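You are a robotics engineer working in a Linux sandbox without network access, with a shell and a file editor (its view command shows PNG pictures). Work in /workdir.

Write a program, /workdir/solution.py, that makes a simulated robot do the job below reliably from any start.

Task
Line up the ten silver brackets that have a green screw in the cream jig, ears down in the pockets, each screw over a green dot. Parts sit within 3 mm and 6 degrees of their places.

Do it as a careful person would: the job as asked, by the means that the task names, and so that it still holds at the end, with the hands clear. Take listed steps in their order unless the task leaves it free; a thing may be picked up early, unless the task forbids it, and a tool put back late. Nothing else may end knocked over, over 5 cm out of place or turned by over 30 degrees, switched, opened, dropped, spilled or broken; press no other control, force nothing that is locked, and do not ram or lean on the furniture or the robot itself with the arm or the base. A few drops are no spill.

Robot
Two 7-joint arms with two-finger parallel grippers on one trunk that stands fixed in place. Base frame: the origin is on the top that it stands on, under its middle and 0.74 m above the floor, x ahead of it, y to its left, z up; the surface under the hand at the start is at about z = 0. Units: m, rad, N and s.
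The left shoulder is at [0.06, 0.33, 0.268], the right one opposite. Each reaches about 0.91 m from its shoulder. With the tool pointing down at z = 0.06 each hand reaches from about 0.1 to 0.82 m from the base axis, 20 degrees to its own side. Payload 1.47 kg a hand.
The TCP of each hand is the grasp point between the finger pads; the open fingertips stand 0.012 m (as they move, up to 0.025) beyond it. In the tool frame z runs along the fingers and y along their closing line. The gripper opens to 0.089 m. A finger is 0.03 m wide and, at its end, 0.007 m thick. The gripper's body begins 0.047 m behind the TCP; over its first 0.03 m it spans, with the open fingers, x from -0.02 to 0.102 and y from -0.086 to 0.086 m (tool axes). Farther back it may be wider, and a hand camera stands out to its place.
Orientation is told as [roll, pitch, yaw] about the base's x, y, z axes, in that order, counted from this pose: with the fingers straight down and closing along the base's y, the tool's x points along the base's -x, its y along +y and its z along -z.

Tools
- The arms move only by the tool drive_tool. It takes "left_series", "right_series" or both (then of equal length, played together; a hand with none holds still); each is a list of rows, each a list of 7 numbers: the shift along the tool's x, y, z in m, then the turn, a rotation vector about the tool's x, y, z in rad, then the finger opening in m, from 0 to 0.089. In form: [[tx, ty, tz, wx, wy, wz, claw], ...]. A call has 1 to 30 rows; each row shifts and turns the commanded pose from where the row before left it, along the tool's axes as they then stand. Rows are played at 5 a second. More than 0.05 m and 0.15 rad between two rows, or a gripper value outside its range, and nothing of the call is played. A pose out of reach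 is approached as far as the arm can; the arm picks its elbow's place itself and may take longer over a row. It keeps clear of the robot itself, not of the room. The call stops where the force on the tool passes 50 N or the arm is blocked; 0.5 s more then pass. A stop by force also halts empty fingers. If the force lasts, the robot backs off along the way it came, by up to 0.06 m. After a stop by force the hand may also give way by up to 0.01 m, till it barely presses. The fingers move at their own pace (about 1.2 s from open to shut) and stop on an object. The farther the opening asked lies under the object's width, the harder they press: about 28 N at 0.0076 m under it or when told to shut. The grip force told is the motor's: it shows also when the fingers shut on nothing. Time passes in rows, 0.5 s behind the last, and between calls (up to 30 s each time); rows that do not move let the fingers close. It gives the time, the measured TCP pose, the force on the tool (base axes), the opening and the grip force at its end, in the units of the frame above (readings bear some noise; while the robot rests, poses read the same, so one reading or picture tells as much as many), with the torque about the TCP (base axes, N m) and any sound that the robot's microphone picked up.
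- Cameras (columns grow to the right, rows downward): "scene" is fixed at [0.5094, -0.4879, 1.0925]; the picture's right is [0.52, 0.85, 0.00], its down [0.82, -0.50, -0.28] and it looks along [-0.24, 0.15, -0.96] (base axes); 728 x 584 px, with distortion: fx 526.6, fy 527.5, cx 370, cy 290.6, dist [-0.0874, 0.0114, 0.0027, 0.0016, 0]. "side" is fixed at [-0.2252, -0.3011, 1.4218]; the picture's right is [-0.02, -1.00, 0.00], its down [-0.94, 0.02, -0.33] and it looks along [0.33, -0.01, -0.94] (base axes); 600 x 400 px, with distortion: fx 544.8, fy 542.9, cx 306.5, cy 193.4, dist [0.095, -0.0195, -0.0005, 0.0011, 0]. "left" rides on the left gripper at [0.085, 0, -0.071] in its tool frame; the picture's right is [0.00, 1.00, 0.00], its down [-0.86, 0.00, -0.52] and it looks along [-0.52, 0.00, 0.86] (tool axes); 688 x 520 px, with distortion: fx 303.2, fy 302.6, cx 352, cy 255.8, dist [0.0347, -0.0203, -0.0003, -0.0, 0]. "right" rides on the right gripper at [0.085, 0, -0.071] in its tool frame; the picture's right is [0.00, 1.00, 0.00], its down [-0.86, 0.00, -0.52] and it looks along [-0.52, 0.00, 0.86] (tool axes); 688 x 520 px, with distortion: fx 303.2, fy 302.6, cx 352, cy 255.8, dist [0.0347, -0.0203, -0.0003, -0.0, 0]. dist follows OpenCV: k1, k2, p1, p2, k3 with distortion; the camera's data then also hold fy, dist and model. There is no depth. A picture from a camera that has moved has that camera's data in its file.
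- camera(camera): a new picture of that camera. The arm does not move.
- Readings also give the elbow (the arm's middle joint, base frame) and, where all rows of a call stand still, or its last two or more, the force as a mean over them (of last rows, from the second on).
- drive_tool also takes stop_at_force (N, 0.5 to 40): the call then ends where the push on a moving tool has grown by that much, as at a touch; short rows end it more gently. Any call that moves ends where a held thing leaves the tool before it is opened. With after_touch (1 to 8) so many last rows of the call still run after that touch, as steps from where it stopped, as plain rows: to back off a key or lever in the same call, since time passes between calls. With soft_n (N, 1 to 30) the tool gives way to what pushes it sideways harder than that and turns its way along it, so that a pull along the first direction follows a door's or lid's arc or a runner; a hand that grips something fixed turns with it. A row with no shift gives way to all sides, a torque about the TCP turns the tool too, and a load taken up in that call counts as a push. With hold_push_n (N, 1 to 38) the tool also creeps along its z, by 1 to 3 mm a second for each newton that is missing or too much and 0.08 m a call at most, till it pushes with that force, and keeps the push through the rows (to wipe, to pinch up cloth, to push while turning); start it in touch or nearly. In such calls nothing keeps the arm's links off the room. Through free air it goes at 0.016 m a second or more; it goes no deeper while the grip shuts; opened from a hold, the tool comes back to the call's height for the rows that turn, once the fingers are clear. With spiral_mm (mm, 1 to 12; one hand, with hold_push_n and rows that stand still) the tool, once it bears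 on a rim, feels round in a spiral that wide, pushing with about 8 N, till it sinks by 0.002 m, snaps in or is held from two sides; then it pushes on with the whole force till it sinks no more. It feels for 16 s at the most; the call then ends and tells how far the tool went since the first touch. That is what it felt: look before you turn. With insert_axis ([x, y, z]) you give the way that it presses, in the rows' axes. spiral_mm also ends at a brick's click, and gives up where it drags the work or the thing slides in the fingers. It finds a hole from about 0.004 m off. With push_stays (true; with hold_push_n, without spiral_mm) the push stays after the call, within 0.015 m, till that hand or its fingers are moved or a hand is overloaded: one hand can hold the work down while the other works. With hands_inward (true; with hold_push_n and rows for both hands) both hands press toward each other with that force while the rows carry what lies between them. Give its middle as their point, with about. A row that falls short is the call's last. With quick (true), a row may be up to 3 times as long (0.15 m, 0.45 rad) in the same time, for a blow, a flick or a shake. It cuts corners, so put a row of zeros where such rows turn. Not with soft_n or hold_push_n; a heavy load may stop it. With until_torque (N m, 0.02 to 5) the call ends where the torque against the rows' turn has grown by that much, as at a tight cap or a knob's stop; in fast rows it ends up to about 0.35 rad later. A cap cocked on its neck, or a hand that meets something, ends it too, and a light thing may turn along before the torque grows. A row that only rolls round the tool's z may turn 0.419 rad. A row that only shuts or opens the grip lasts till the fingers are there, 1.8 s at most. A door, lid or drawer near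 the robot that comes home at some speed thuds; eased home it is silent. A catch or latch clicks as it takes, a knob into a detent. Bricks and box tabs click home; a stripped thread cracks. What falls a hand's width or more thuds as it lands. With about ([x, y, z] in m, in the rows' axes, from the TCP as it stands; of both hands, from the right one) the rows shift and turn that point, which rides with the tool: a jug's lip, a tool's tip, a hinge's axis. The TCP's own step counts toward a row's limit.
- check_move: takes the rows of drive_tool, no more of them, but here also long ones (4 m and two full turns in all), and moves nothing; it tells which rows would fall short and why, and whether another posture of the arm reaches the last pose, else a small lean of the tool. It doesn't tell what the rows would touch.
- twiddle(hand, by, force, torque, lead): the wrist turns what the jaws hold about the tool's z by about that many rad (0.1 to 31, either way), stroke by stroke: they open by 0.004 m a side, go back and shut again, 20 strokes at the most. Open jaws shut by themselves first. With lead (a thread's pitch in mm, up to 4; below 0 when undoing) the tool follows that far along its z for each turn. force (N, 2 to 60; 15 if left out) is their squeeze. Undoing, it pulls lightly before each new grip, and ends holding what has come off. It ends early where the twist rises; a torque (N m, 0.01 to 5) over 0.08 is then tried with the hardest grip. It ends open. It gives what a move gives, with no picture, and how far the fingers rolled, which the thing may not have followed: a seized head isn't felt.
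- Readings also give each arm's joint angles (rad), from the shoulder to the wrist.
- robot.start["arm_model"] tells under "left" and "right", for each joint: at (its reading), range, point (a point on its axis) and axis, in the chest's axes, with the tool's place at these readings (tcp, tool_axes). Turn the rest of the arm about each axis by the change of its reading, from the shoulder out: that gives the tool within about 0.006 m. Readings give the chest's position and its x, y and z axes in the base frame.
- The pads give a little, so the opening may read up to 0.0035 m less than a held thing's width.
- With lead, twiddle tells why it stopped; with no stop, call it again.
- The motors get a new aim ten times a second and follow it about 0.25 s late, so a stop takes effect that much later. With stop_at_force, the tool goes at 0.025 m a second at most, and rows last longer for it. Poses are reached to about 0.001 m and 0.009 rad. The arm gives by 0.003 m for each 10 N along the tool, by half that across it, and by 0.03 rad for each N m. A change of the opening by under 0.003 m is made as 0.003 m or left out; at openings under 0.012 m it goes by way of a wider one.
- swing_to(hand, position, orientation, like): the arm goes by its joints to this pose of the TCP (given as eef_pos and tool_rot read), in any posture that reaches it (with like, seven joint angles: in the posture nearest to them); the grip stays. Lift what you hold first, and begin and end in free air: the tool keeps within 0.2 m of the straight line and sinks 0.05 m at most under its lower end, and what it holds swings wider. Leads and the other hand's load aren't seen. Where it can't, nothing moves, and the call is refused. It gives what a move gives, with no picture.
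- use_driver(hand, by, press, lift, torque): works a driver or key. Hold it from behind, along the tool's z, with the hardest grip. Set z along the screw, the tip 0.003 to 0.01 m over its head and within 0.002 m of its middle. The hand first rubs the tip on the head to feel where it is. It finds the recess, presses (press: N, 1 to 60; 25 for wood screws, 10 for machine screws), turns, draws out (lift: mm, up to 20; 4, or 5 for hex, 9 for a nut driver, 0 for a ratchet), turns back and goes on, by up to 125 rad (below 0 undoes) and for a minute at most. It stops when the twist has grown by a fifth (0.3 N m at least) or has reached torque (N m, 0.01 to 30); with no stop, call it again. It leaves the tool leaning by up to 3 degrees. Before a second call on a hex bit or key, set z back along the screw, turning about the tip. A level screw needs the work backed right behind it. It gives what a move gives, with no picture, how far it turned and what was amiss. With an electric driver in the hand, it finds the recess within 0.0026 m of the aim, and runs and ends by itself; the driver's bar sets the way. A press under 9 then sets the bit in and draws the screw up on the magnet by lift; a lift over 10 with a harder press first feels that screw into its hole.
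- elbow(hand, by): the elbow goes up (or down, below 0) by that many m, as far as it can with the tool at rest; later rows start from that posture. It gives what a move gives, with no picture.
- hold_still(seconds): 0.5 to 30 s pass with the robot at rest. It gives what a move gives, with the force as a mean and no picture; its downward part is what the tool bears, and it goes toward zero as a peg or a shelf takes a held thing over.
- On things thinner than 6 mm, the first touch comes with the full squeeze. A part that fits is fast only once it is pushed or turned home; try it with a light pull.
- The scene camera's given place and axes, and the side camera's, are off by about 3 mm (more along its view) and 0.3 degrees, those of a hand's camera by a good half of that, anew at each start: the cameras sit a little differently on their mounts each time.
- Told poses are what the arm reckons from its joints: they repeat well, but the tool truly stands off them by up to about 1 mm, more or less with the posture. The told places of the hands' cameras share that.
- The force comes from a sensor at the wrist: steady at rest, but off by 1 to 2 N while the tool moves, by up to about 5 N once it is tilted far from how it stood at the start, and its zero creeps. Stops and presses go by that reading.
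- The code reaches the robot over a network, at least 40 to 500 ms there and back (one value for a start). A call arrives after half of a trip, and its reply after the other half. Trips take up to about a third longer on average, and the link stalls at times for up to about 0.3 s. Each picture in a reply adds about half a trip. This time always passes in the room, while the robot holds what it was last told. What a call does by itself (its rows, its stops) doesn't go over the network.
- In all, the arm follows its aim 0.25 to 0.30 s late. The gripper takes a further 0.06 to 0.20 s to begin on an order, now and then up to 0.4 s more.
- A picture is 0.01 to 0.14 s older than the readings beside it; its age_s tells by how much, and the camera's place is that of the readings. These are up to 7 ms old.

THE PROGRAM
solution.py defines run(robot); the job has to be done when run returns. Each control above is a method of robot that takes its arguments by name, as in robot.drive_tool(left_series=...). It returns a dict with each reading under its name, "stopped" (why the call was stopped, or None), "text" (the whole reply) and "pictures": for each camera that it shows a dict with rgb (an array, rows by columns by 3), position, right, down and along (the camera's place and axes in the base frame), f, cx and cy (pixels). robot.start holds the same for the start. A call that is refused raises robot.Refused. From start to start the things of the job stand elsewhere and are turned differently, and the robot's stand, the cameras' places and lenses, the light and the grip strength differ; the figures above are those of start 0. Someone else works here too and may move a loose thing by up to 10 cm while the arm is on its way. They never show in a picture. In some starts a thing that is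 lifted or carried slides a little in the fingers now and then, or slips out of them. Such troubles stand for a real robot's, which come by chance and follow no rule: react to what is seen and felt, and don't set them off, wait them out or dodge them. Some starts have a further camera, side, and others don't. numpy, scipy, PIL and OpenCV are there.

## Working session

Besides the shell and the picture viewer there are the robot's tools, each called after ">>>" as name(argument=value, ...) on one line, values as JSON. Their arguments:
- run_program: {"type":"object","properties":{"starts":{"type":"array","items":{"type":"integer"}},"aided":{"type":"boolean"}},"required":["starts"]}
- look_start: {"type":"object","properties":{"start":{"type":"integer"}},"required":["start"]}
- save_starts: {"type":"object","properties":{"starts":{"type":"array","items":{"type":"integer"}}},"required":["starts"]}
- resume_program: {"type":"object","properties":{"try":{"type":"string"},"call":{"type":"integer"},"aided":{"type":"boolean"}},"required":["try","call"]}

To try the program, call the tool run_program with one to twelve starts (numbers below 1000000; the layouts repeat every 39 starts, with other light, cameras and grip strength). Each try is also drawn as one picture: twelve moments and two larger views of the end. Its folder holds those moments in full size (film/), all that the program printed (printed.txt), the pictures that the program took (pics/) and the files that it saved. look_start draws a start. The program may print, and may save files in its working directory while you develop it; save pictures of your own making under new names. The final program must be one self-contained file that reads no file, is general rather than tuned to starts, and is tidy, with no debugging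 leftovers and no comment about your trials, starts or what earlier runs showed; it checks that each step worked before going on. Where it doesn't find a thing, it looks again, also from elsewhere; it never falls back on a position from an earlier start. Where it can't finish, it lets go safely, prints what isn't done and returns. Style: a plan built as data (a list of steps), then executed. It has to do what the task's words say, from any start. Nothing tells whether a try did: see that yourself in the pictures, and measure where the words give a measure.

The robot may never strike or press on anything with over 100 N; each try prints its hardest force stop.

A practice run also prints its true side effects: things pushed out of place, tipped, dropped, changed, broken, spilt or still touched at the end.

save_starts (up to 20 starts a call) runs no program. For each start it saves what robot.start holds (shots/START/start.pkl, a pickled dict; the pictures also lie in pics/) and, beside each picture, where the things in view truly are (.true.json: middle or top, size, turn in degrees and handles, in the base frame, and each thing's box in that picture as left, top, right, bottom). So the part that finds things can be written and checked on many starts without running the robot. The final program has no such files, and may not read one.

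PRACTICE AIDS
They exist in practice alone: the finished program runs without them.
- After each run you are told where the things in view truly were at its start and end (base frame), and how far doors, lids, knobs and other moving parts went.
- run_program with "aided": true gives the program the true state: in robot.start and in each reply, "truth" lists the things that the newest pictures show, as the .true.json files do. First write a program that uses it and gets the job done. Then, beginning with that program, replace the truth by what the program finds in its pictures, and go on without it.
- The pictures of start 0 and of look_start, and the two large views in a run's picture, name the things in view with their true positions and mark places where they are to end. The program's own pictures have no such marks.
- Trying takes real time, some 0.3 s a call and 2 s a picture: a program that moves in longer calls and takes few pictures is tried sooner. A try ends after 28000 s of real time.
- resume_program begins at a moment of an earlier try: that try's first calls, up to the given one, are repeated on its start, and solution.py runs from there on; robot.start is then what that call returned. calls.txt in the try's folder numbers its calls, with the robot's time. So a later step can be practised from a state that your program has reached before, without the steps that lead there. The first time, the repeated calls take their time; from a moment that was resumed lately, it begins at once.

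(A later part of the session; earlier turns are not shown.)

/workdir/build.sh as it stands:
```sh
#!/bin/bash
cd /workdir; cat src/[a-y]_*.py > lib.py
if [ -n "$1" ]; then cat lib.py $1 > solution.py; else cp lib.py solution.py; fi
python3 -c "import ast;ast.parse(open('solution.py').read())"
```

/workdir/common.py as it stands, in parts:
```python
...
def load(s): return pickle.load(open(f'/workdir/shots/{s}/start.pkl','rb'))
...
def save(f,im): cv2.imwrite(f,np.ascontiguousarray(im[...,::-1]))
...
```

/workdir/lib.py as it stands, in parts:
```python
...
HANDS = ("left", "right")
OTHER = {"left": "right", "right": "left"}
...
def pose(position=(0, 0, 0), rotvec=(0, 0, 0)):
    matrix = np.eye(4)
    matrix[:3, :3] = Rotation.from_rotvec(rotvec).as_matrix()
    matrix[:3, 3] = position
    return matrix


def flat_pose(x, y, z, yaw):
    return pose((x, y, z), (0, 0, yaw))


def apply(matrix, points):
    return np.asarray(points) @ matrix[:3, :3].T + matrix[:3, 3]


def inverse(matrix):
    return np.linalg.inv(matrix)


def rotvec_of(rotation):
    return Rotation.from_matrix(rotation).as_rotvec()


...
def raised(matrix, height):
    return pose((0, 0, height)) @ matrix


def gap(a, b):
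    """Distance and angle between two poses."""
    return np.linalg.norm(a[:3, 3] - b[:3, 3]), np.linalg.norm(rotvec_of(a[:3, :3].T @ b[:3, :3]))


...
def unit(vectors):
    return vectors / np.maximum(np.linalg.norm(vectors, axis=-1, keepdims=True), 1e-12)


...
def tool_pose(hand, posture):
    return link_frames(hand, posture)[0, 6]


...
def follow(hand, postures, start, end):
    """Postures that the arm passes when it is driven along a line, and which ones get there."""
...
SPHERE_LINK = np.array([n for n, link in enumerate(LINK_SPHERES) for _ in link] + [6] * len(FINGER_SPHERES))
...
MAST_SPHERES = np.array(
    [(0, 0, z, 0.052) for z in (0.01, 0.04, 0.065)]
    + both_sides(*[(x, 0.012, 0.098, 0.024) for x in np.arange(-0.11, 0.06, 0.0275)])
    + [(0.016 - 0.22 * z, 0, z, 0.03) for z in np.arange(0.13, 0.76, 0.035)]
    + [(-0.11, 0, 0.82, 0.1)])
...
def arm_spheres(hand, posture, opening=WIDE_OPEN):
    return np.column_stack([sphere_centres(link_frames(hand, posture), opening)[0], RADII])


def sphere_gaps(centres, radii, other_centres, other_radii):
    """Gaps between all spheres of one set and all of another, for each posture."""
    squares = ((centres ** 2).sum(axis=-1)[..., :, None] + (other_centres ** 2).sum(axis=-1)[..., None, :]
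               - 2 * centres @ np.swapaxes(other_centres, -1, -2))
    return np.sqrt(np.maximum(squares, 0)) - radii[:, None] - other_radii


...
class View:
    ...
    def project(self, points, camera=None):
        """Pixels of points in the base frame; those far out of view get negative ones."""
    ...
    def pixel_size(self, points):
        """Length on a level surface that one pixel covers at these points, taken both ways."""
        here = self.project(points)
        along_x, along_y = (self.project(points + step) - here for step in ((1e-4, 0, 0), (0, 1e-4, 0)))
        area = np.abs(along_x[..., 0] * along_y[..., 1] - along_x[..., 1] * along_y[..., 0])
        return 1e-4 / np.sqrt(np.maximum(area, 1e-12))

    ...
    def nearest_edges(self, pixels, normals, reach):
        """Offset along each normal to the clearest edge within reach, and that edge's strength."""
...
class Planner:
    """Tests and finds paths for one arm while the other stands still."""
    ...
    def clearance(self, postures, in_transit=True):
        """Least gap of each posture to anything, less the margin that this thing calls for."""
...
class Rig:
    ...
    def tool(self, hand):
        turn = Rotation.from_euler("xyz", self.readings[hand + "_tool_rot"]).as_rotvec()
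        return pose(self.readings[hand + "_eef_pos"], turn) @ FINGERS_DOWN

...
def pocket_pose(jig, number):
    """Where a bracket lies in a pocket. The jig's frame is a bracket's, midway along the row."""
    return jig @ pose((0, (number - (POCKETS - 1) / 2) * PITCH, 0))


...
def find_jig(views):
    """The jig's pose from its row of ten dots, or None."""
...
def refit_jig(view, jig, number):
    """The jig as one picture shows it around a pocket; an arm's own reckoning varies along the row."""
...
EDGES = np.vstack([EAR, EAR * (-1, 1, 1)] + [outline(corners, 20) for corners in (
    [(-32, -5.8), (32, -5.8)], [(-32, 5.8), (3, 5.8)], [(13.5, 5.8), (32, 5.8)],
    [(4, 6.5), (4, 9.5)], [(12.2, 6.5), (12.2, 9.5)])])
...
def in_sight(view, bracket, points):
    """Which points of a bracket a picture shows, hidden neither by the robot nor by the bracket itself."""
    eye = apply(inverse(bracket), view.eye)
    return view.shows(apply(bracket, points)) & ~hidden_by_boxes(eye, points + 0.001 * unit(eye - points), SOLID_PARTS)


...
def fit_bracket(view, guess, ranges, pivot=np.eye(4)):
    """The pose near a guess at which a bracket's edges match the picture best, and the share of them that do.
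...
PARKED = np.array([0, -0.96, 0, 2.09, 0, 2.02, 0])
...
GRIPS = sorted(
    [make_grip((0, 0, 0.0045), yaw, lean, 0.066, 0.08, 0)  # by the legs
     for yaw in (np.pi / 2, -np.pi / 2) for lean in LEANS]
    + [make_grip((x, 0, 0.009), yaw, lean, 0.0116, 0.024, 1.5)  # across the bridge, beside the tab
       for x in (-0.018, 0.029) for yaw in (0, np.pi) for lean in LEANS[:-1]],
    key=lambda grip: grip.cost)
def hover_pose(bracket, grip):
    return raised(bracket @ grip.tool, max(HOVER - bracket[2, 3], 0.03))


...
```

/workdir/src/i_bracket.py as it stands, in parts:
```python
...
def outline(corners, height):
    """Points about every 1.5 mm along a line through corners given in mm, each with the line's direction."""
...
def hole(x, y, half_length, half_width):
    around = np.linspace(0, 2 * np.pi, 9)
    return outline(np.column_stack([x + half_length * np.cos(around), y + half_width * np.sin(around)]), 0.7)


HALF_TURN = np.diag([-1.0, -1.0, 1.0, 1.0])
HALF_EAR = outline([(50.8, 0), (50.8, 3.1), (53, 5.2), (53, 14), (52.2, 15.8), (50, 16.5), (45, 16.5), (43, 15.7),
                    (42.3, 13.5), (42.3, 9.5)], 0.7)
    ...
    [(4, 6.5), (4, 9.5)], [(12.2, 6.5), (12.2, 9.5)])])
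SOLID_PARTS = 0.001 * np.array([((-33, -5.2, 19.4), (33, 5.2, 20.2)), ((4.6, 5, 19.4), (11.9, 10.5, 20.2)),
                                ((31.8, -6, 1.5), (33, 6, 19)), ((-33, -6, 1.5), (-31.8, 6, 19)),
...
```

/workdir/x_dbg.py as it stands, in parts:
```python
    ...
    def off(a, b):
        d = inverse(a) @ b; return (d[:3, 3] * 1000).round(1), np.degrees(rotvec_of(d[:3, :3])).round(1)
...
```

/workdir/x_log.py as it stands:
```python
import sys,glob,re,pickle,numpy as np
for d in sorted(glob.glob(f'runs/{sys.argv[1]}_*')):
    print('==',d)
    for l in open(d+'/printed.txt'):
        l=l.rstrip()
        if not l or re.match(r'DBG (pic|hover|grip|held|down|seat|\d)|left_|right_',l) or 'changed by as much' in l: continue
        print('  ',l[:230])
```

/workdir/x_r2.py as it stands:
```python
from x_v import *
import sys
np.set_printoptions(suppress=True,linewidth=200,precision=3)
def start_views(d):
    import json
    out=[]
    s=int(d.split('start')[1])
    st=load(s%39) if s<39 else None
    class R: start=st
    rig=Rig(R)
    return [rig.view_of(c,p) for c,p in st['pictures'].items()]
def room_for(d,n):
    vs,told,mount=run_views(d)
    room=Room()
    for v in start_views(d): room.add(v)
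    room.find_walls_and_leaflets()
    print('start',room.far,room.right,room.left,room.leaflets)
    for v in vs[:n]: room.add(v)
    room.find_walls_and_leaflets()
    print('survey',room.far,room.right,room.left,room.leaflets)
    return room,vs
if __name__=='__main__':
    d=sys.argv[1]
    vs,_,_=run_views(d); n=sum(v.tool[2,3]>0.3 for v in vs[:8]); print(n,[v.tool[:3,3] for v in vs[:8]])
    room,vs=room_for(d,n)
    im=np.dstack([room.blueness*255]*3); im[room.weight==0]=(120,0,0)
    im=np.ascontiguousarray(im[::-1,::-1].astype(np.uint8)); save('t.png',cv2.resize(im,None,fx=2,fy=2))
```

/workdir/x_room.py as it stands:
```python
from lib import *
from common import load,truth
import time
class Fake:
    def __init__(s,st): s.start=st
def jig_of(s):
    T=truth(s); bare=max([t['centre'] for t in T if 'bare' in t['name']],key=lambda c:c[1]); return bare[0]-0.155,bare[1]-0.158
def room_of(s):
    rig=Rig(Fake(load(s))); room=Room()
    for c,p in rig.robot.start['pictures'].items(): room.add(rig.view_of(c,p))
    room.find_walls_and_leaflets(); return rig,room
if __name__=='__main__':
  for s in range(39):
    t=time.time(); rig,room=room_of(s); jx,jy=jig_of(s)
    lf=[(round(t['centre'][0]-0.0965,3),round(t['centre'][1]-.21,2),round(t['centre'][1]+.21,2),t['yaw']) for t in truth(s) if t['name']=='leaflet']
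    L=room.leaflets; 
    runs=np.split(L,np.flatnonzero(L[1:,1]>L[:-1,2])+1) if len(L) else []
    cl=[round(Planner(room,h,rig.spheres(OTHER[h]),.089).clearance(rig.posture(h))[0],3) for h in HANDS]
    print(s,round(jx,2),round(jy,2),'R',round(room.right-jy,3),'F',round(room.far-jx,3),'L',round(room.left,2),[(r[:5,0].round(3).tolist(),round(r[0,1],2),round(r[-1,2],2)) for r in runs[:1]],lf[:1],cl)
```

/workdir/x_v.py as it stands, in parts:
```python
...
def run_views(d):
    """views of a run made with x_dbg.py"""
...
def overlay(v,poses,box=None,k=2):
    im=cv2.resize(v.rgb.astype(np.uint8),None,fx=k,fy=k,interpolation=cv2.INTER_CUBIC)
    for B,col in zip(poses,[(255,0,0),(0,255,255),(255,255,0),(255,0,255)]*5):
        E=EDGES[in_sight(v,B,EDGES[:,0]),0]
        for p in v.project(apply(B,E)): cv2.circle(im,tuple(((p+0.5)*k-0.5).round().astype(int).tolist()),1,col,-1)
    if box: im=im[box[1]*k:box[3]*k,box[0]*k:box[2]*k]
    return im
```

View /workdir/t.png

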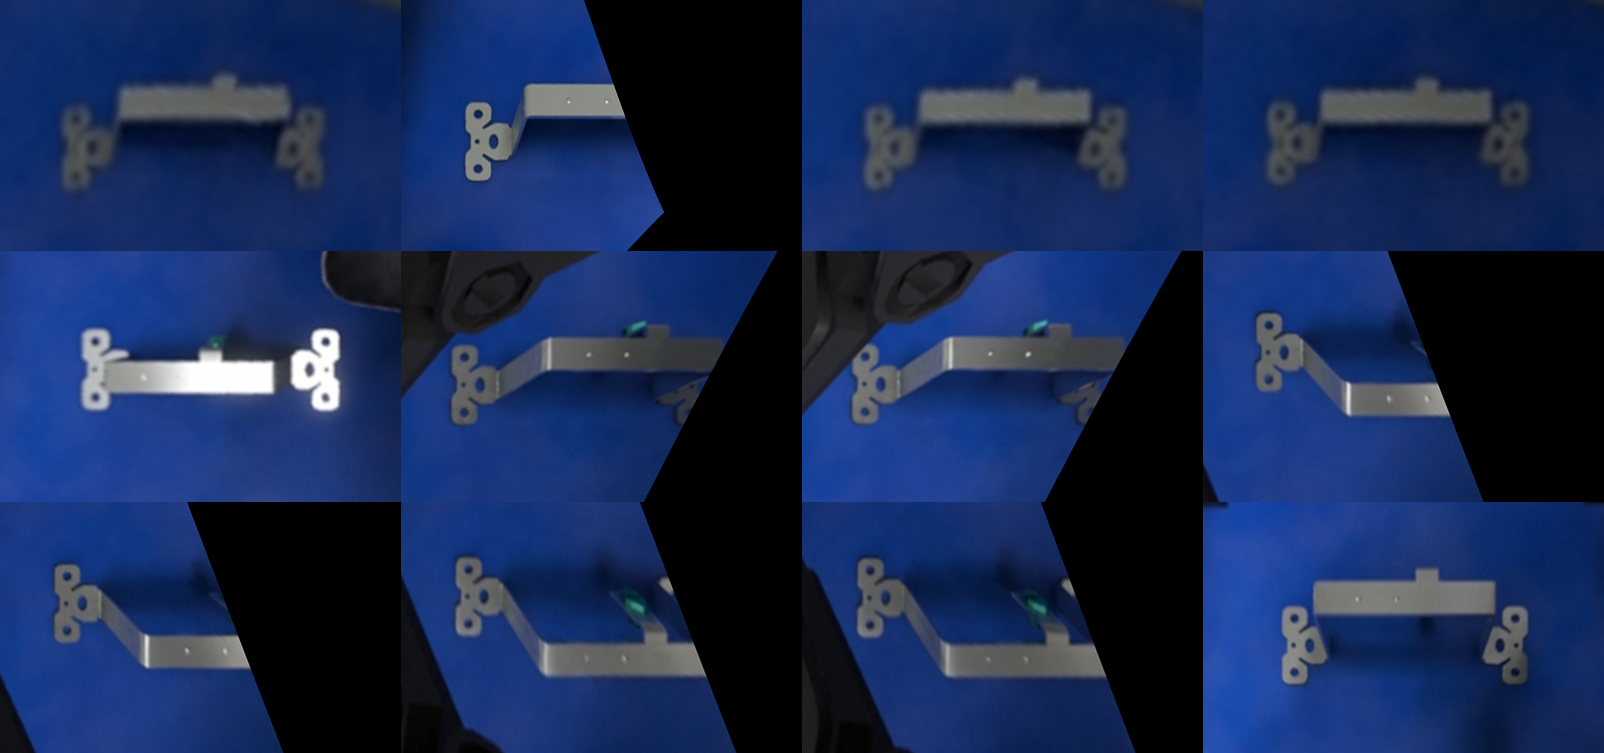

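```bash
cd /workdir && grep -B4 "no room" runs/012_start[136]/printed.txt | cut -c1-170; cat > x_r6.py <<'EOF'
from x_r2 import *
import io,contextlib
for d,t in (('012_start1',292.8),('012_start3',244.6),('012_start6',206.4)):
    with contextlib.redirect_stdout(io.StringIO()): room,vs=room_for(d,6)
    raw,_,_=pickle.load(open(f'runs/{d}/views.pkl','rb'))
    r=[r for r in raw if abs(r['time']-t)<0.1][0]; h=r['hand']; q=r['posture'][h]
    P=Planner(room,h,arm_spheres(OTHER[h],PARKED),r['opening'])
    top=r['tool']; bottom=raised(top,-0.045 if r['opening']>0.07 else -0.037)
    if r['opening']<0.07: bottom=bottom@pose(rotvec=(0,0.065,0))
    track,ok=follow(h,q,top,bottom)
    print(d,h,q,ok); print(track[0].round(2)); print(P.clearance(track[0],False), np.linalg.norm(tool_pose(h,q)[:3,3]-top[:3,3]))
def mast(h,q):
    S=arm_spheres(h,np.array(q)); g=sphere_gaps(S[:,:3],S[:,3],MAST_SPHERES[:,:3],MAST_SPHERES[:,3]); i=np.unravel_index(g.argmin(),g.shape)
    return g.min().round(3),SPHERE_LINK[i[0]],MAST_SPHERES[i[1],:3].round(2)
print('asked -> got')
for h,a,b in (('right',[-1.19,-1.1,1.05,1.81,-1.26,-0.21,-1.11],[-0.81,-0.46,1.29,1.81,-1.86,0.43,-1.09]),('left',[1.79,-1.05,0.76,2.41,2.46,-0.89,-1.55],[2.19,-0.79,0.67,2.48,2.12,-1.17,-1.19]),('right',[-1.68,-1.21,1.41,2.69,-1.88,-1.32,0.35],[-1.66,-1.13,1.41,2.68,-1.92,-1.25,0.38]),('right',[-0.27,-1.39,1.38,2.73,-2.06,-1.36,-2.01],[-0.25,-1.28,1.39,2.72,-2.1,-1.28,-1.95]),('right',[-1.23,-0.99,1.13,2.74,-1.8,-1.32,-0.18],[-1.18,-0.91,1.11,2.73,-1.84,-1.23,-0.15]),('right',[1.82,0.27,-1.53,2.79,-1.3,-0.84,2.7],[1.83,0.19,-1.54,2.8,-1.29,-0.77,2.66])):
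    print(mast(h,a),mast(h,b))
EOF
python3 x_r6.py
```

```text
runs/012_start1/printed.txt-DBG seat 0.84 [0.7 0.2 1. ] [0.9 0.2 0.4]
runs/012_start1/printed.txt-DBG 281.8 left 8 0.066 15.0 1.3 [0.136 0.068]
runs/012_start1/printed.txt-DBG pic 35 292.8
runs/012_start1/printed.txt-DBG hover 0.91 [0.1356 0.0676 0.0019] 8.9 0.0004 0.0 True
runs/012_start1/printed.txt:seat bracket 6 of 10: the left arm has no room to go down
--
runs/012_start3/printed.txt-DBG seat 0.91 [ 0.3 -0.   0.9] [ 0.3 -0.3 -0.5]
runs/012_start3/printed.txt-DBG 234.6 right 4 0.066 0.0 1.0 [ 0.363 -0.485]
runs/012_start3/printed.txt-DBG pic 32 244.6
runs/012_start3/printed.txt-DBG hover 0.95 [ 0.3635 -0.4849  0.0008] -15.8 0.0006 0.0 True
runs/012_start3/printed.txt:seat bracket 5 of 10: the right arm has no room to go down
--
runs/012_start6/printed.txt-DBG hover 0.97 [ 0.0771 -0.6074  0.0008] 8.4 0.0004 0.0 True
runs/012_start6/printed.txt-DBG grip -0.001 0.0675 24.9 [0.1, -0.2, 0.4]
runs/012_start6/printed.txt-DBG pic 27 206.4
runs/012_start6/printed.txt-DBG held 0.8 [ 1.5  0.3 -1.2] [ 0.  -3.6 -0. ] jig [-0.1  0.2 -0.2] [4 6 7]
runs/012_start6/printed.txt:seat bracket 5 of 10: the right arm has no room to go down
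012_start1 left [ 0.391 -0.178  0.667  2.691 -2.604 -0.391  2.318] [False]
[[ 0.39 -0.18  0.67  2.69 -2.6  -0.39  2.32]
 [ 0.38 -0.14  0.69  2.7  -2.61 -0.34  2.33]
 [ 0.37 -0.09  0.71  2.7  -2.63 -0.29  2.34]
 [ 0.34 -0.04  0.75  2.7  -2.67 -0.24  2.38]
 [ 0.28  0.02  0.86  2.69 -2.81 -0.19  2.55]
 [ 0.44  0.03  0.75  2.67 -2.97 -0.19  2.76]
 [ 0.43  0.03  0.76  2.67 -2.96 -0.19  2.74]]
[0.024 0.023 0.023 0.021 0.02  0.022 0.023] 0.00042155392526072537
012_start3 right [ 0.723 -0.332 -1.264  2.679 -0.55   0.639  1.777] [False]
[[ 0.72 -0.33 -1.26  2.68 -0.55  0.64  1.78]
 [ 0.78 -0.29 -1.33  2.69 -0.52  0.58  1.76]
 [ 0.87 -0.23 -1.42  2.7  -0.48  0.52  1.72]
 [ 1.02 -0.17 -1.56  2.71 -0.41  0.46  1.67]
 [ 1.29 -0.13 -1.83  2.71 -0.35  0.4   1.63]
 [ 1.34 -0.16 -1.89  2.71 -0.38  0.41  1.65]
 [ 1.34 -0.16 -1.88  2.71 -0.38  0.41  1.65]]
[0.023 0.022 0.021 0.021 0.02  0.023 0.023] 0.00020948152078979038
012_start6 right [ 1.084 -0.318 -1.114  2.719  2.639 -0.625 -1.169] [False]
[[ 1.08 -0.32 -1.11  2.72  2.64 -0.62 -1.17]
 [ 1.12 -0.27 -1.15  2.73  2.65 -0.58 -1.17]
 [ 1.18 -0.21 -1.2   2.73  2.67 -0.53 -1.18]
 [ 1.28 -0.15 -1.3   2.73  2.7  -0.48 -1.2 ]
 [ 1.46 -0.08 -1.49  2.73  2.76 -0.43 -1.26]
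 [ 1.62 -0.09 -1.63  2.73  2.74 -0.43 -1.23]
 [ 1.61 -0.09 -1.62  2.73  2.75 -0.43 -1.24]]
[0.039 0.039 0.039 0.038 0.036 0.037 0.037] 0.0003980390005991202
asked -> got
(np.float64(0.03), np.int64(2), array([-0.07,  0.  ,  0.38])) (np.float64(0.135), np.int64(2), array([-0.1 ,  0.  ,  0.52]))
(np.float64(0.061), np.int64(6), array([-0.09,  0.  ,  0.48])) (np.float64(0.061), np.int64(6), array([-0.09,  0.  ,  0.48]))
(np.float64(0.107), np.int64(2), array([-0.05,  0.  ,  0.31])) (np.float64(0.11), np.int64(2), array([-0.06,  0.  ,  0.34]))
(np.float64(0.025), np.int64(4), array([-0.05,  0.  ,  0.31])) (np.float64(0.025), np.int64(4), array([-0.05,  0.  ,  0.31]))
(np.float64(0.053), np.int64(2), array([-0.07,  0.  ,  0.41])) (np.float64(0.061), np.int64(2), array([-0.07,  0.  ,  0.41]))
(np.float64(0.193), np.int64(6), array([ 0.05, -0.01,  0.1 ])) (np.float64(0.195), np.int64(6), array([ 0.05, -0.01,  0.1 ]))
```

```bash
cd /workdir; cat > x_m1.py <<'EOF'
from x_v import *
import lib
def close_pairs(runs,limit=0.0007):
    for d in runs:
        vs,_,_=run_views(d); raw,_,_=pickle.load(open(f'runs/{d}/views.pkl','rb'))
        for i,(v,r) in enumerate(list(zip(vs,raw))[:60]):
            for t in r['truth'] or []:
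                if 'zinc bracket' in t['name'] and abs(t['centre'][2]-0.01)<0.0015 and t['tilt']==0:
                    B=flat_pose(*t['centre'][:2],0,np.radians(t['yaw']))
                    if v.pixel_size(B[:3,3])<limit and in_sight(v,B,EDGES[:,0]).mean()>0.75: yield d,i,v,B
if __name__=='__main__':
    rec=[]
    for d,i,v,B in close_pairs([f'012_start{s}' for s in (1,2,3,4,5,8)]):
        f,s=fit_bracket(v,B,(0.002,0.002,0,0,0,0.02))
        if s<0.8: continue
        m=in_sight(v,f,EDGES[:,0]); E=EDGES[m]; P=apply(f,E[:,0]); px=v.project(P)
        along=unit(v.project(apply(f,E[:,0]+1e-4*E[:,1]))-px); nr=along[:,::-1]*(1,-1)
        n3=np.cross(E[:,1],(0,0,1)); per=((v.project(apply(f,E[:,0]+1e-3*n3))-px)*nr).sum(1)
        o,st=v.nearest_edges(px,nr,2.5)
        eye=apply(inverse(f),v.eye); ray=eye-E[:,0]; slope=(ray*n3).sum(1)/ray[:,2]
        rec+= [(k,oo/pp,ss,sl) for k,oo,pp,ss,sl in zip(np.flatnonzero(m),o,per,st,slope)]
    rec=np.array(rec); np.save('edge_rec.npy',rec); print(rec.shape)
EOF
time python3 x_m1.py; cat > x_m2.py <<'EOF'
from lib import *
rec=np.load('edge_rec.npy'); rec=rec[rec[:,2]>0.4]
np.set_printoptions(suppress=True,linewidth=200,precision=2)
bins=[-2,-0.7,-0.35,0,0.35,0.7,2]
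def row(ks):
    r=rec[np.isin(rec[:,0],ks)]
    return np.array([np.median(r[(r[:,3]>a)&(r[:,3]<=b),1]) if ((r[:,3]>a)&(r[:,3]<=b)).sum()>8 else np.nan for a,b in zip(bins,bins[1:])])
P=EDGES[:,0]*1000; N=np.cross(EDGES[:,1],(0,0,1))
top=P[:,2]>10
print('bins',bins)
for name,m in (('bridge -y',top&(P[:,1]<0)),('bridge +y',top&(abs(P[:,1]-5.8)<.1)),('tab 4',top&(P[:,1]>6)&(P[:,0]<8)),('tab 12',top&(P[:,1]>6)&(P[:,0]>8))):
    print(name,N[m][0],row(np.flatnonzero(m)))
for k in np.flatnonzero(~top&(P[:,0]>0)&(P[:,1]>0)):
    same=np.flatnonzero(np.linalg.norm(np.abs(P)-P[k],axis=1)<0.01)
    out=[]
    rr=[]
    for j in same:
        sg=np.sign((N[j]*np.sign(P[j]))@N[k]); r=rec[rec[:,0]==j].copy(); r[:,1]*=sg; r[:,3]*=sg; rr.append(r)
    r=np.vstack(rr)
    print(P[k,:2],N[k,:2],np.array([np.median(r[(r[:,3]>a)&(r[:,3]<=b),1]) if ((r[:,3]>a)&(r[:,3]<=b)).sum()>8 else np.nan for a,b in zip(bins,bins[1:])]),len(r))
EOF
python3 x_m2.py
```

```text
(20569, 4)
bins [-2, -0.7, -0.35, 0, 0.35, 0.7, 2]
bridge -y [ 0. -1.  0.] [0.22 0.2  0.15 0.13 0.2  0.16]
bridge +y [ 0. -1.  0.] [-0.23 -0.24 -0.15 -0.2  -0.28 -0.25]
tab 4 [1. 0. 0.] [-0.16 -0.08 -0.21 -0.28 -0.36 -0.56]
tab 12 [1. 0. 0.] [ 0.22  0.19  0.06 -0.01 -0.02  0.26]
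[50.8   0.78] [1. 0.] [0.6  0.36 0.37 0.24 0.19 0.21] 344
[50.8   2.33] [1. 0.] [0.6  0.38 0.38 0.24 0.19 0.2 ] 347
[51.35  3.63] [ 0.69 -0.72] [0.54 0.48 0.33 0.39 0.28 0.33] 347
[52.45  4.68] [ 0.69 -0.72] [0.46 0.44 0.29 0.37 0.27 0.25] 348
[53.    5.93] [1. 0.] [0.43 0.31 0.3  0.14 0.15 0.15] 347
[53.   7.4] [1. 0.] [0.51 0.38 0.33 0.2  0.19 0.15] 350
[53.    8.87] [1. 0.] [0.52 0.37 0.31 0.21 0.16 0.19] 349
[53.   10.33] [1. 0.] [0.53 0.38 0.3  0.24 0.15 0.16] 347
[53.  11.8] [1. 0.] [0.54 0.38 0.3  0.25 0.14 0.18] 345
[53.   13.27] [1. 0.] [0.48 0.33 0.28 0.2  0.13 0.14] 343
[52.6 14.9] [0.91 0.41] [0.35 0.33 0.23 0.19 0.12  nan] 344
[51.65 15.98] [0.3  0.95] [0.34 0.3  0.17 0.22 0.2  0.17] 342
[50.55 16.32] [0.3  0.95] [0.4  0.35 0.24 0.28 0.23 0.24] 341
[49.17 16.5 ] [0. 1.] [0.34 0.31 0.24 0.22 0.2  0.2 ] 344
[47.5 16.5] [0. 1.] [0.36 0.31 0.22 0.23 0.21 0.24] 344
[45.83 16.5 ] [0. 1.] [0.33 0.28 0.21 0.19 0.18 0.19] 343
[44.  16.1] [-0.37  0.93] [0.2  0.25 0.23 0.14 0.15 0.09] 342
[42.83 15.15] [-0.95  0.3 ] [ 0.16  0.15  0.12  0.12  0.08 -0.1 ] 342
[42.48 14.05] [-0.95  0.3 ] [ 0.28  0.26  0.21  0.15  0.15 -0.02] 339
[42.3  12.83] [-1.  0.] [ 0.26  0.21  0.11  0.11  0.04 -0.06] 338
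[42.3 11.5] [-1.  0.] [ 0.2   0.15  0.1   0.08  0.01 -0.1 ] 338
[42.3  10.17] [-1.  0.] [ 0.14  0.06  0.04  0.01 -0.1  -0.17] 336
[39.17  7.78] [-0.02  1.  ] [0.24 0.27 0.13 0.16 0.15 0.14] 333
[37.5   7.75] [-0.02  1.  ] [0.17 0.12 0.11 0.08 0.08 0.12] 234
[35.83  7.72] [-0.02  1.  ] [ 0.02  0.06 -0.02  0.07 -0.02 -0.02] 227
[49.36 12.26] [0.92 0.38] [0.28 0.17 0.1  0.06 0.05  nan] 346
[48.36 13.26] [0.38 0.92] [ 0.06  0.11  0.07 -0.03 -0.02  0.01] 346
[46.94 13.26] [-0.38  0.92] [-0.02 -0.08 -0.14 -0.12 -0.22 -0.23] 347
[45.94 12.26] [-0.92  0.38] [-0.13 -0.18 -0.27 -0.35 -0.37 -0.58] 345
[45.94 10.84] [-0.92 -0.38] [-0.21 -0.22 -0.29 -0.39 -0.44 -0.42] 343
[46.94  9.84] [-0.38 -0.92] [-0.19 -0.22 -0.26 -0.2  -0.37 -0.42] 345
[48.36  9.84] [ 0.38 -0.92] [ 0.08 -0.1   0.01 -0.2  -0.23 -0.16] 347
[49.36 10.84] [ 0.92 -0.38] [ 0.29  0.09  0.06  0.02 -0.05 -0.06] 347
[42.95  0.57] [0.96 0.26] [ 0.35  0.15  0.12  0.09  0.07 -0.05] 340
[42.64  1.7 ] [0.96 0.26] [0.42 0.15 0.14 0.11 0.11 0.01] 336
[41.74  2.73] [0.53 0.85] [0.13 0.13 0.15 0.08 0.08 0.11] 323
[40.26  2.73] [-0.53  0.85] [-0.1  -0.15 -0.16 -0.12 -0.26 -0.31] 320
[39.36  1.7 ] [-0.96  0.26] [-0.16 -0.22 -0.31 -0.38 -0.43 -0.61] 319
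[39.05  0.57] [-0.96  0.26] [-0.2  -0.26 -0.34 -0.42 -0.47   nan] 306
real	0m9.019s
user	0m14.121s
sys	0m0.500s
```

```bash
cd /workdir && python3 - <<'EOF'
p='src/i_bracket.py'; s=open(p).read()
a=s.index('HALF_EAR = '); b=s.index('SOLID_PARTS = ')
s=s[:a]+'''HALF_EAR = outline([(51.1, 0), (51.1, 2.9), (53.3, 5), (53.3, 14.1), (52.4, 16), (50, 16.8), (45, 16.7), (42.9, 15.8),
                    (42.2, 13.5), (42.3, 9.5)], 0.8)
EAR = np.vstack([part * (1, side, 1) for side in (1, -1) for part in (
    HALF_EAR, outline([(40, 8), (35, 7.7)], 0.8), hole(47.85, 11.7, 1.9, 1.9))] + [hole(41.25, 0, 2, 3.2)])
EDGES = np.vstack([EAR, EAR * (-1, 1, 1)] + [outline(corners, 20) for corners in (
    [(-32, -6), (32, -6)], [(-32, 6), (3, 6)], [(13.5, 6), (32, 6)], [(3.8, 6.5), (3.8, 9.5)],
    [(12.3, 6.5), (12.3, 9.5)])])
'''+s[b:]
open(p,'w').write(s)
EOF
./build.sh; python3 x_m1.py; python3 x_m2.py | awk 'NR<=5 || NR%4==0'
cat > x_carry.py <<'EOF'
from x_v import *
np.set_printoptions(suppress=True,linewidth=200,precision=2)
def carries(d):
    """(held view, seat view, grip, seat pose, number) of an x_dbg run"""
    vs,_,_=run_views(d); last=None; out=[]; cur=None
    jig=find_jig([v for v in vs[:14] if v.tool[2,3]>0.3])
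    for l in open(f'runs/{d}/printed.txt'):
        w=l.split()
        if l.startswith('DBG pic'): last=int(w[2])
        elif len(w)>4 and w[0]=='DBG' and w[2] in HANDS and w[1][0].isdigit(): number=int(w[3])
        elif l.startswith('DBG held'): held=last
        elif l.startswith('DBG seat'):
            v=vs[held]; j=refit_jig(v,refit_jig(v,jig,number),number); seat=pocket_pose(j,number)
            grip=min([g for g in GRIPS if abs(g.width-v.opening)<0.01],key=lambda g:sum(gap(hover_pose(seat,g),v.tool)))
            out.append((v,vs[last],grip,seat,number,held))
    return out
def kind(g): return ('A' if g.width>0.03 else 'B')+'%+d'%np.degrees(np.arcsin(g.tool[2,0])).round()+('t' if (g.tool@pose((0.085,0,-0.07)))[1,3]>0.01 else 'f')
if __name__=='__main__':
    import collections
    res=collections.defaultdict(list)
    for s in (1,2,3,4,5,6,8):
        for v,v2,grip,seat,n,i in carries(f'012_start{s}'):
            pads = grip.tool @ pose((0, 0, 0.012))
            held, support = fit_bracket(v, v.tool @ inverse(grip.tool), (0.008, 0.0005, 0.008, 0, 0.3, 0), pads)
            slide = inverse(pads) @ grip.tool @ inverse(v.tool)@held @ pads
            f,s2=fit_bracket(v2,seat,(0.003,0.003,0.002,0.01,0.01,0.02)); off=inverse(seat)@f
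            res[kind(grip)].append((s,i,support,*slide[[0,2],3]*1000,np.degrees(rotvec_of(slide[:3,:3]))[1],s2,*off[:3,3]*1000,*np.degrees(rotvec_of(off[:3,:3]))))
    for k in sorted(res):
        r=np.array(res[k]); print(k,len(r)); print('  med',np.median(r[:,2:],0)); print('  min',r[:,2:].min(0)); print('  max',r[:,2:].max(0)); print('  worst',r[r[:,2].argmin(),:2],r[r[:,6].argmin(),:2])
EOF
python3 x_carry.py
```

```text
(25147, 4)
bins [-2, -0.7, -0.35, 0, 0.35, 0.7, 2]
bridge -y [ 0. -1.  0.] [ 0.05  0.04 -0.04 -0.    0.07  0.04]
A+0f 35
  med [ 0.79 -0.08  0.88 -2.8   0.9   0.24  0.55  0.33 -0.18 -0.04 -0.07]
  min [ 0.69 -1.23 -0.74 -5.98  0.74 -0.78 -0.06 -0.25 -0.94 -0.69 -0.74]
  max [0.89 1.03 6.41 1.78 0.95 1.02 0.99 0.77 1.28 0.57 0.68]
  worst [ 5. 33.] [ 6. 32.]
A+0t 15
  med [ 0.76  0.16  0.43 -4.06  0.68  0.19 -0.48  0.7  -0.86 -0.26  0.07]
  min [ 0.72 -1.29 -0.66 -5.8   0.62 -0.32 -0.72  0.07 -1.59 -0.64 -0.31]
  max [ 0.85  0.57  1.83  2.5   0.86  0.87  0.56  2.31 -0.43  0.36  0.5 ]
  worst [ 4. 30.] [ 2. 19.]
A+15f 2
  med [ 0.85 -1.88  4.24  4.64  0.88  0.1   0.02 -0.04  0.21 -0.09  0.02]
  min [ 0.84 -2.29  2.6   3.58  0.84 -0.1  -0.59 -0.12  0.1  -0.12 -0.16]
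  max [ 0.85 -1.46  5.87  5.7   0.93  0.29  0.64  0.05  0.32 -0.07  0.19]
  worst [ 5. 39.] [ 2. 25.]
A+15t 2
  med [ 0.8  -1.36  2.64  3.19  0.66  1.07  0.04  0.12  0.85  1.53 -1.06]
  min [ 0.75 -1.73  2.35  2.74  0.64  0.8  -0.35 -0.16 -0.14  0.16 -1.41]
  max [ 0.86 -0.99  2.93  3.65  0.68  1.34  0.42  0.41  1.84  2.91 -0.71]
  worst [ 1. 40.] [ 1. 40.]
A+30t 1
  med [ 0.72 -0.67  2.93  0.5   0.78  0.18  0.51 -0.33  0.35  0.03  0.04]
  min [ 0.72 -0.67  2.93  0.5   0.78  0.18  0.51 -0.33  0.35  0.03  0.04]
  max [ 0.72 -0.67  2.93  0.5   0.78  0.18  0.51 -0.33  0.35  0.03  0.04]
  worst [ 6. 35.] [ 6. 35.]
A-15f 1
  med [ 0.56  0.55 -0.24 -3.94  0.67 -0.36  0.21  0.45  0.24 -0.59 -0.66]
  min [ 0.56  0.55 -0.24 -3.94  0.67 -0.36  0.21  0.45  0.24 -0.59 -0.66]
  max [ 0.56  0.55 -0.24 -3.94  0.67 -0.36  0.21  0.45  0.24 -0.59 -0.66]
  worst [ 5. 45.] [ 5. 45.]
A-15t 6
  med [ 0.7   0.23  0.62 -3.17  0.59  0.11 -0.73  0.59 -0.65 -0.25  0.15]
  min [ 0.63 -0.31 -0.35 -8.82  0.5  -0.14 -1.4   0.04 -4.94 -0.88 -0.54]
  max [0.83 1.11 1.97 1.64 0.66 0.86 0.45 1.02 0.24 0.35 0.87]
  worst [ 2. 48.] [ 8. 32.]
B+0f 4
  med [ 0.8  -1.23  2.65 -0.81  0.7  -0.44  0.22 -1.5  -0.06  0.28  0.11]
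  min [ 0.59 -3.48  2.11 -1.34  0.66 -1.32  0.01 -2.07 -0.25 -0.02 -0.09]
  max [ 0.86 -0.76  4.41  3.99  0.76  0.19  0.35 -0.97  0.03  0.65  0.34]
  worst [ 8. 44.] [ 1. 30.]
B-15f 2
  med [ 0.87 -0.48  2.09  1.96  0.67  2.6   0.15 -1.78 -0.05 -0.26 -0.25]
  min [ 0.83 -0.97  1.22 -2.32  0.65  2.33 -0.18 -1.94 -0.22 -0.3  -0.47]
  max [ 0.9   0.02  2.96  6.23  0.69  2.88  0.48 -1.63  0.12 -0.22 -0.03]
  worst [ 6. 15.] [ 2. 22.]Traceback (most recent call last):
  File "/workdir/x_m2.py", line 12, in <module>
    print(name,N[m][0],row(np.flatnonzero(m)))
               ~~~~^^^
IndexError: index 0 is out of bounds for axis 0 with size 0
```

```bash
cd /workdir && cat > x_c2.py <<'EOF'
from x_carry import *
ims=[]
for s,idx in ((8,32),(2,19),(2,22),(1,30),(1,40),(6,32)):
    for v,v2,grip,seat,n,i in carries(f'012_start{s}'):
        if i==idx:
            f,s2=fit_bracket(v2,seat,(0.001,0.001,0,0,0,0.01))
            print(s,i,kind(grip),round(s2,2))
            ims.append(overlay(v2,[f],(220,170,480,350),2.5 and 3))
save('t.png',np.vstack([np.hstack(ims[k:k+2]) for k in (0,2,4)]))
EOF
python3 x_c2.py
```

```text
8 32 A-15t 0.5
2 19 A+0t 0.61
2 22 B-15f 0.55
1 30 B+0f 0.59
1 40 A+15t 0.63
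6 32 A+0f 0.73
```

View /workdir/t.png

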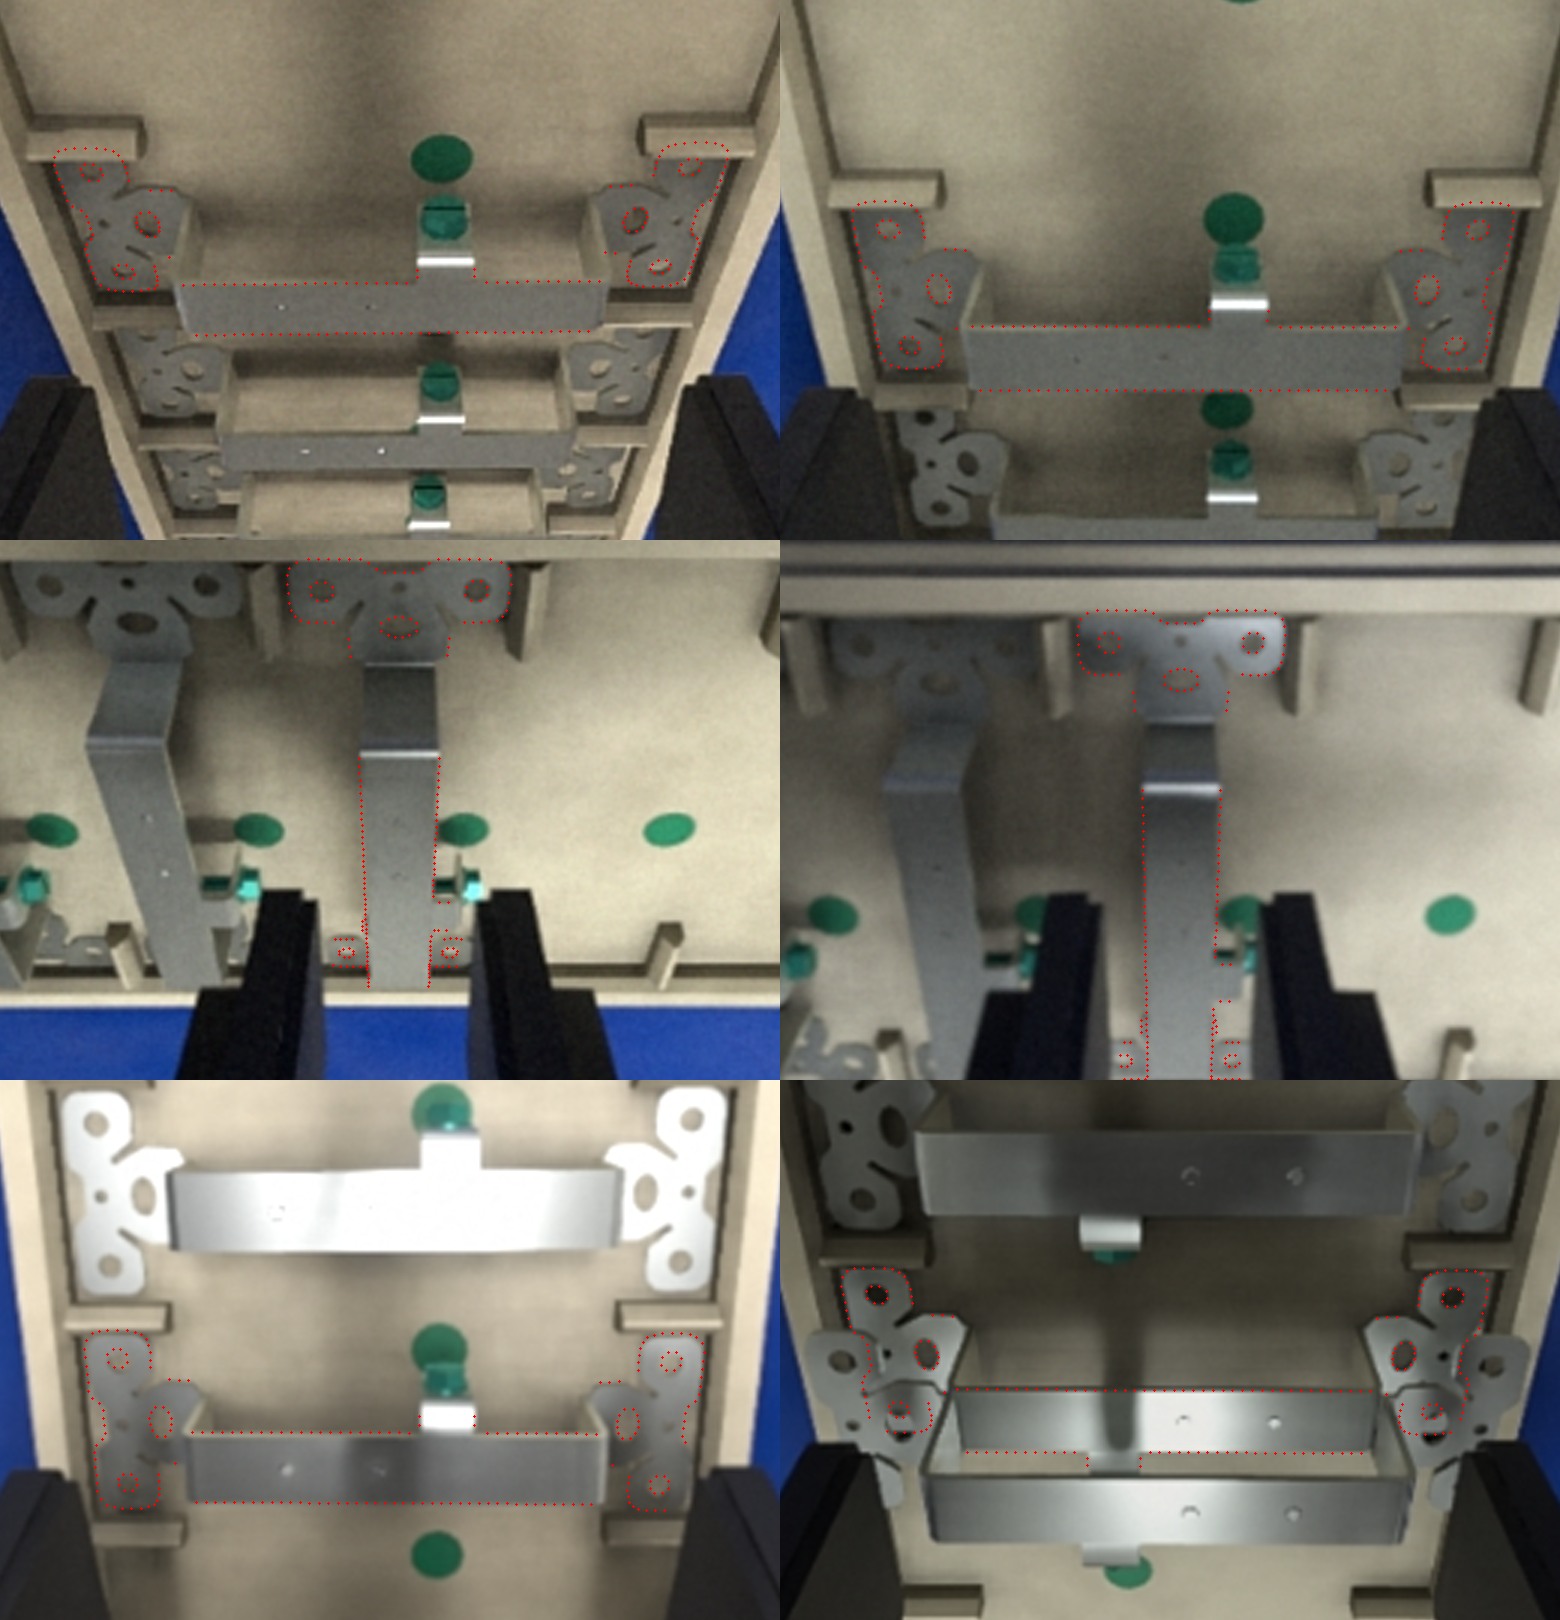

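```bash
cd /workdir
cat x_choose.py; ls runs | tail -3
```

```text
from x_room import *
import sys,collections
cnt=collections.Counter()
for s in map(int,sys.argv[1:]):
    rig,room=room_of(s); jx,jy=jig_of(s); jig=flat_pose(jx,jy-0.007,JIG_FLOOR,0); mv=Mover(rig,room)
    # truth-like leaflet for planning tests
    lf=[t for t in truth(s) if t['name']=='leaflet' and abs(t['centre'][1]-jy)<0.3]
    if lf: c=lf[0]['centre']; room.leaflets=np.array([[c[0]-0.1,c[1]-0.215,c[1]+0.215],[c[0]-0.1,jy+0.56,jy+1.0]])
    B=[flat_pose(*t['centre'][:2],0,np.radians(t['yaw'])) for t in truth(s) if t['name']=='zinc bracket']
    bare=[flat_pose(*t['centre'][:2],0,np.radians(t['yaw'])) for t in truth(s) if 'bare' in t['name']]
    B.sort(key=lambda b:(b[1,3]<0,np.linalg.norm(b[:2,3]-jig[:2,3]))); free=list(range(10)); Q={h:PARKED for h in HANDS}; rig.posture=lambda h:Q[h]
    t0=time.time(); line=[]
    while B:
        b=B.pop(0); obs=np.vstack([apply(o,EDGES[:,0]) for o in B+bare]+[room.clutter()]); ch=Chooser(mv,obs); best=None
        for h in (HANDS if b[1,3]>0 else HANDS[::-1]):
            for n in (free[::-1] if h=='left' else free):
                tr=ch.transfers(h,b,pocket_pose(jig,n),n)
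                if tr: best=tr[0]; break
            if best: break
        if not best: line.append(f'NONE{b[:2,3].round(2)}'); continue
        h=best.hand; free.remove(best.pocket); g=best.grip
        if mv.working!=h: Q[h]=PARKED
        mv.working=h
        r1=mv.planner(h,g.opening).route(Q[h],best.over_source,mv.random)
        pl=mv.planner(h,g.width,inverse(g.tool)); r2=pl.route(best.over_source,best.over_target,mv.random); Q[h]=best.over_target
        zmax=max((link_frames(h,between(a,c))[:,6]@pl.load)[:,2,3].max() for a,c in zip(r2,r2[1:])) if r2 else -1
        lean=int(round(np.degrees(np.arcsin(g.tool[2,0]))))
        line.append(f"{h[0]}{best.pocket}{'A' if g.width>.05 else 'B'}{lean or ''}:{best.cost:.1f}"+(f'[{len(r1) if r1 else "X"}]' if not r1 or len(r1)>3 else '')+(f'(z{zmax:.2f})' if not 0<zmax<0.065 else ''))
    print(s,round(jx,2),round(jy,2),' '.join(line),round(time.time()-t0),flush=True)
012_start6
012_start7
012_start8
```

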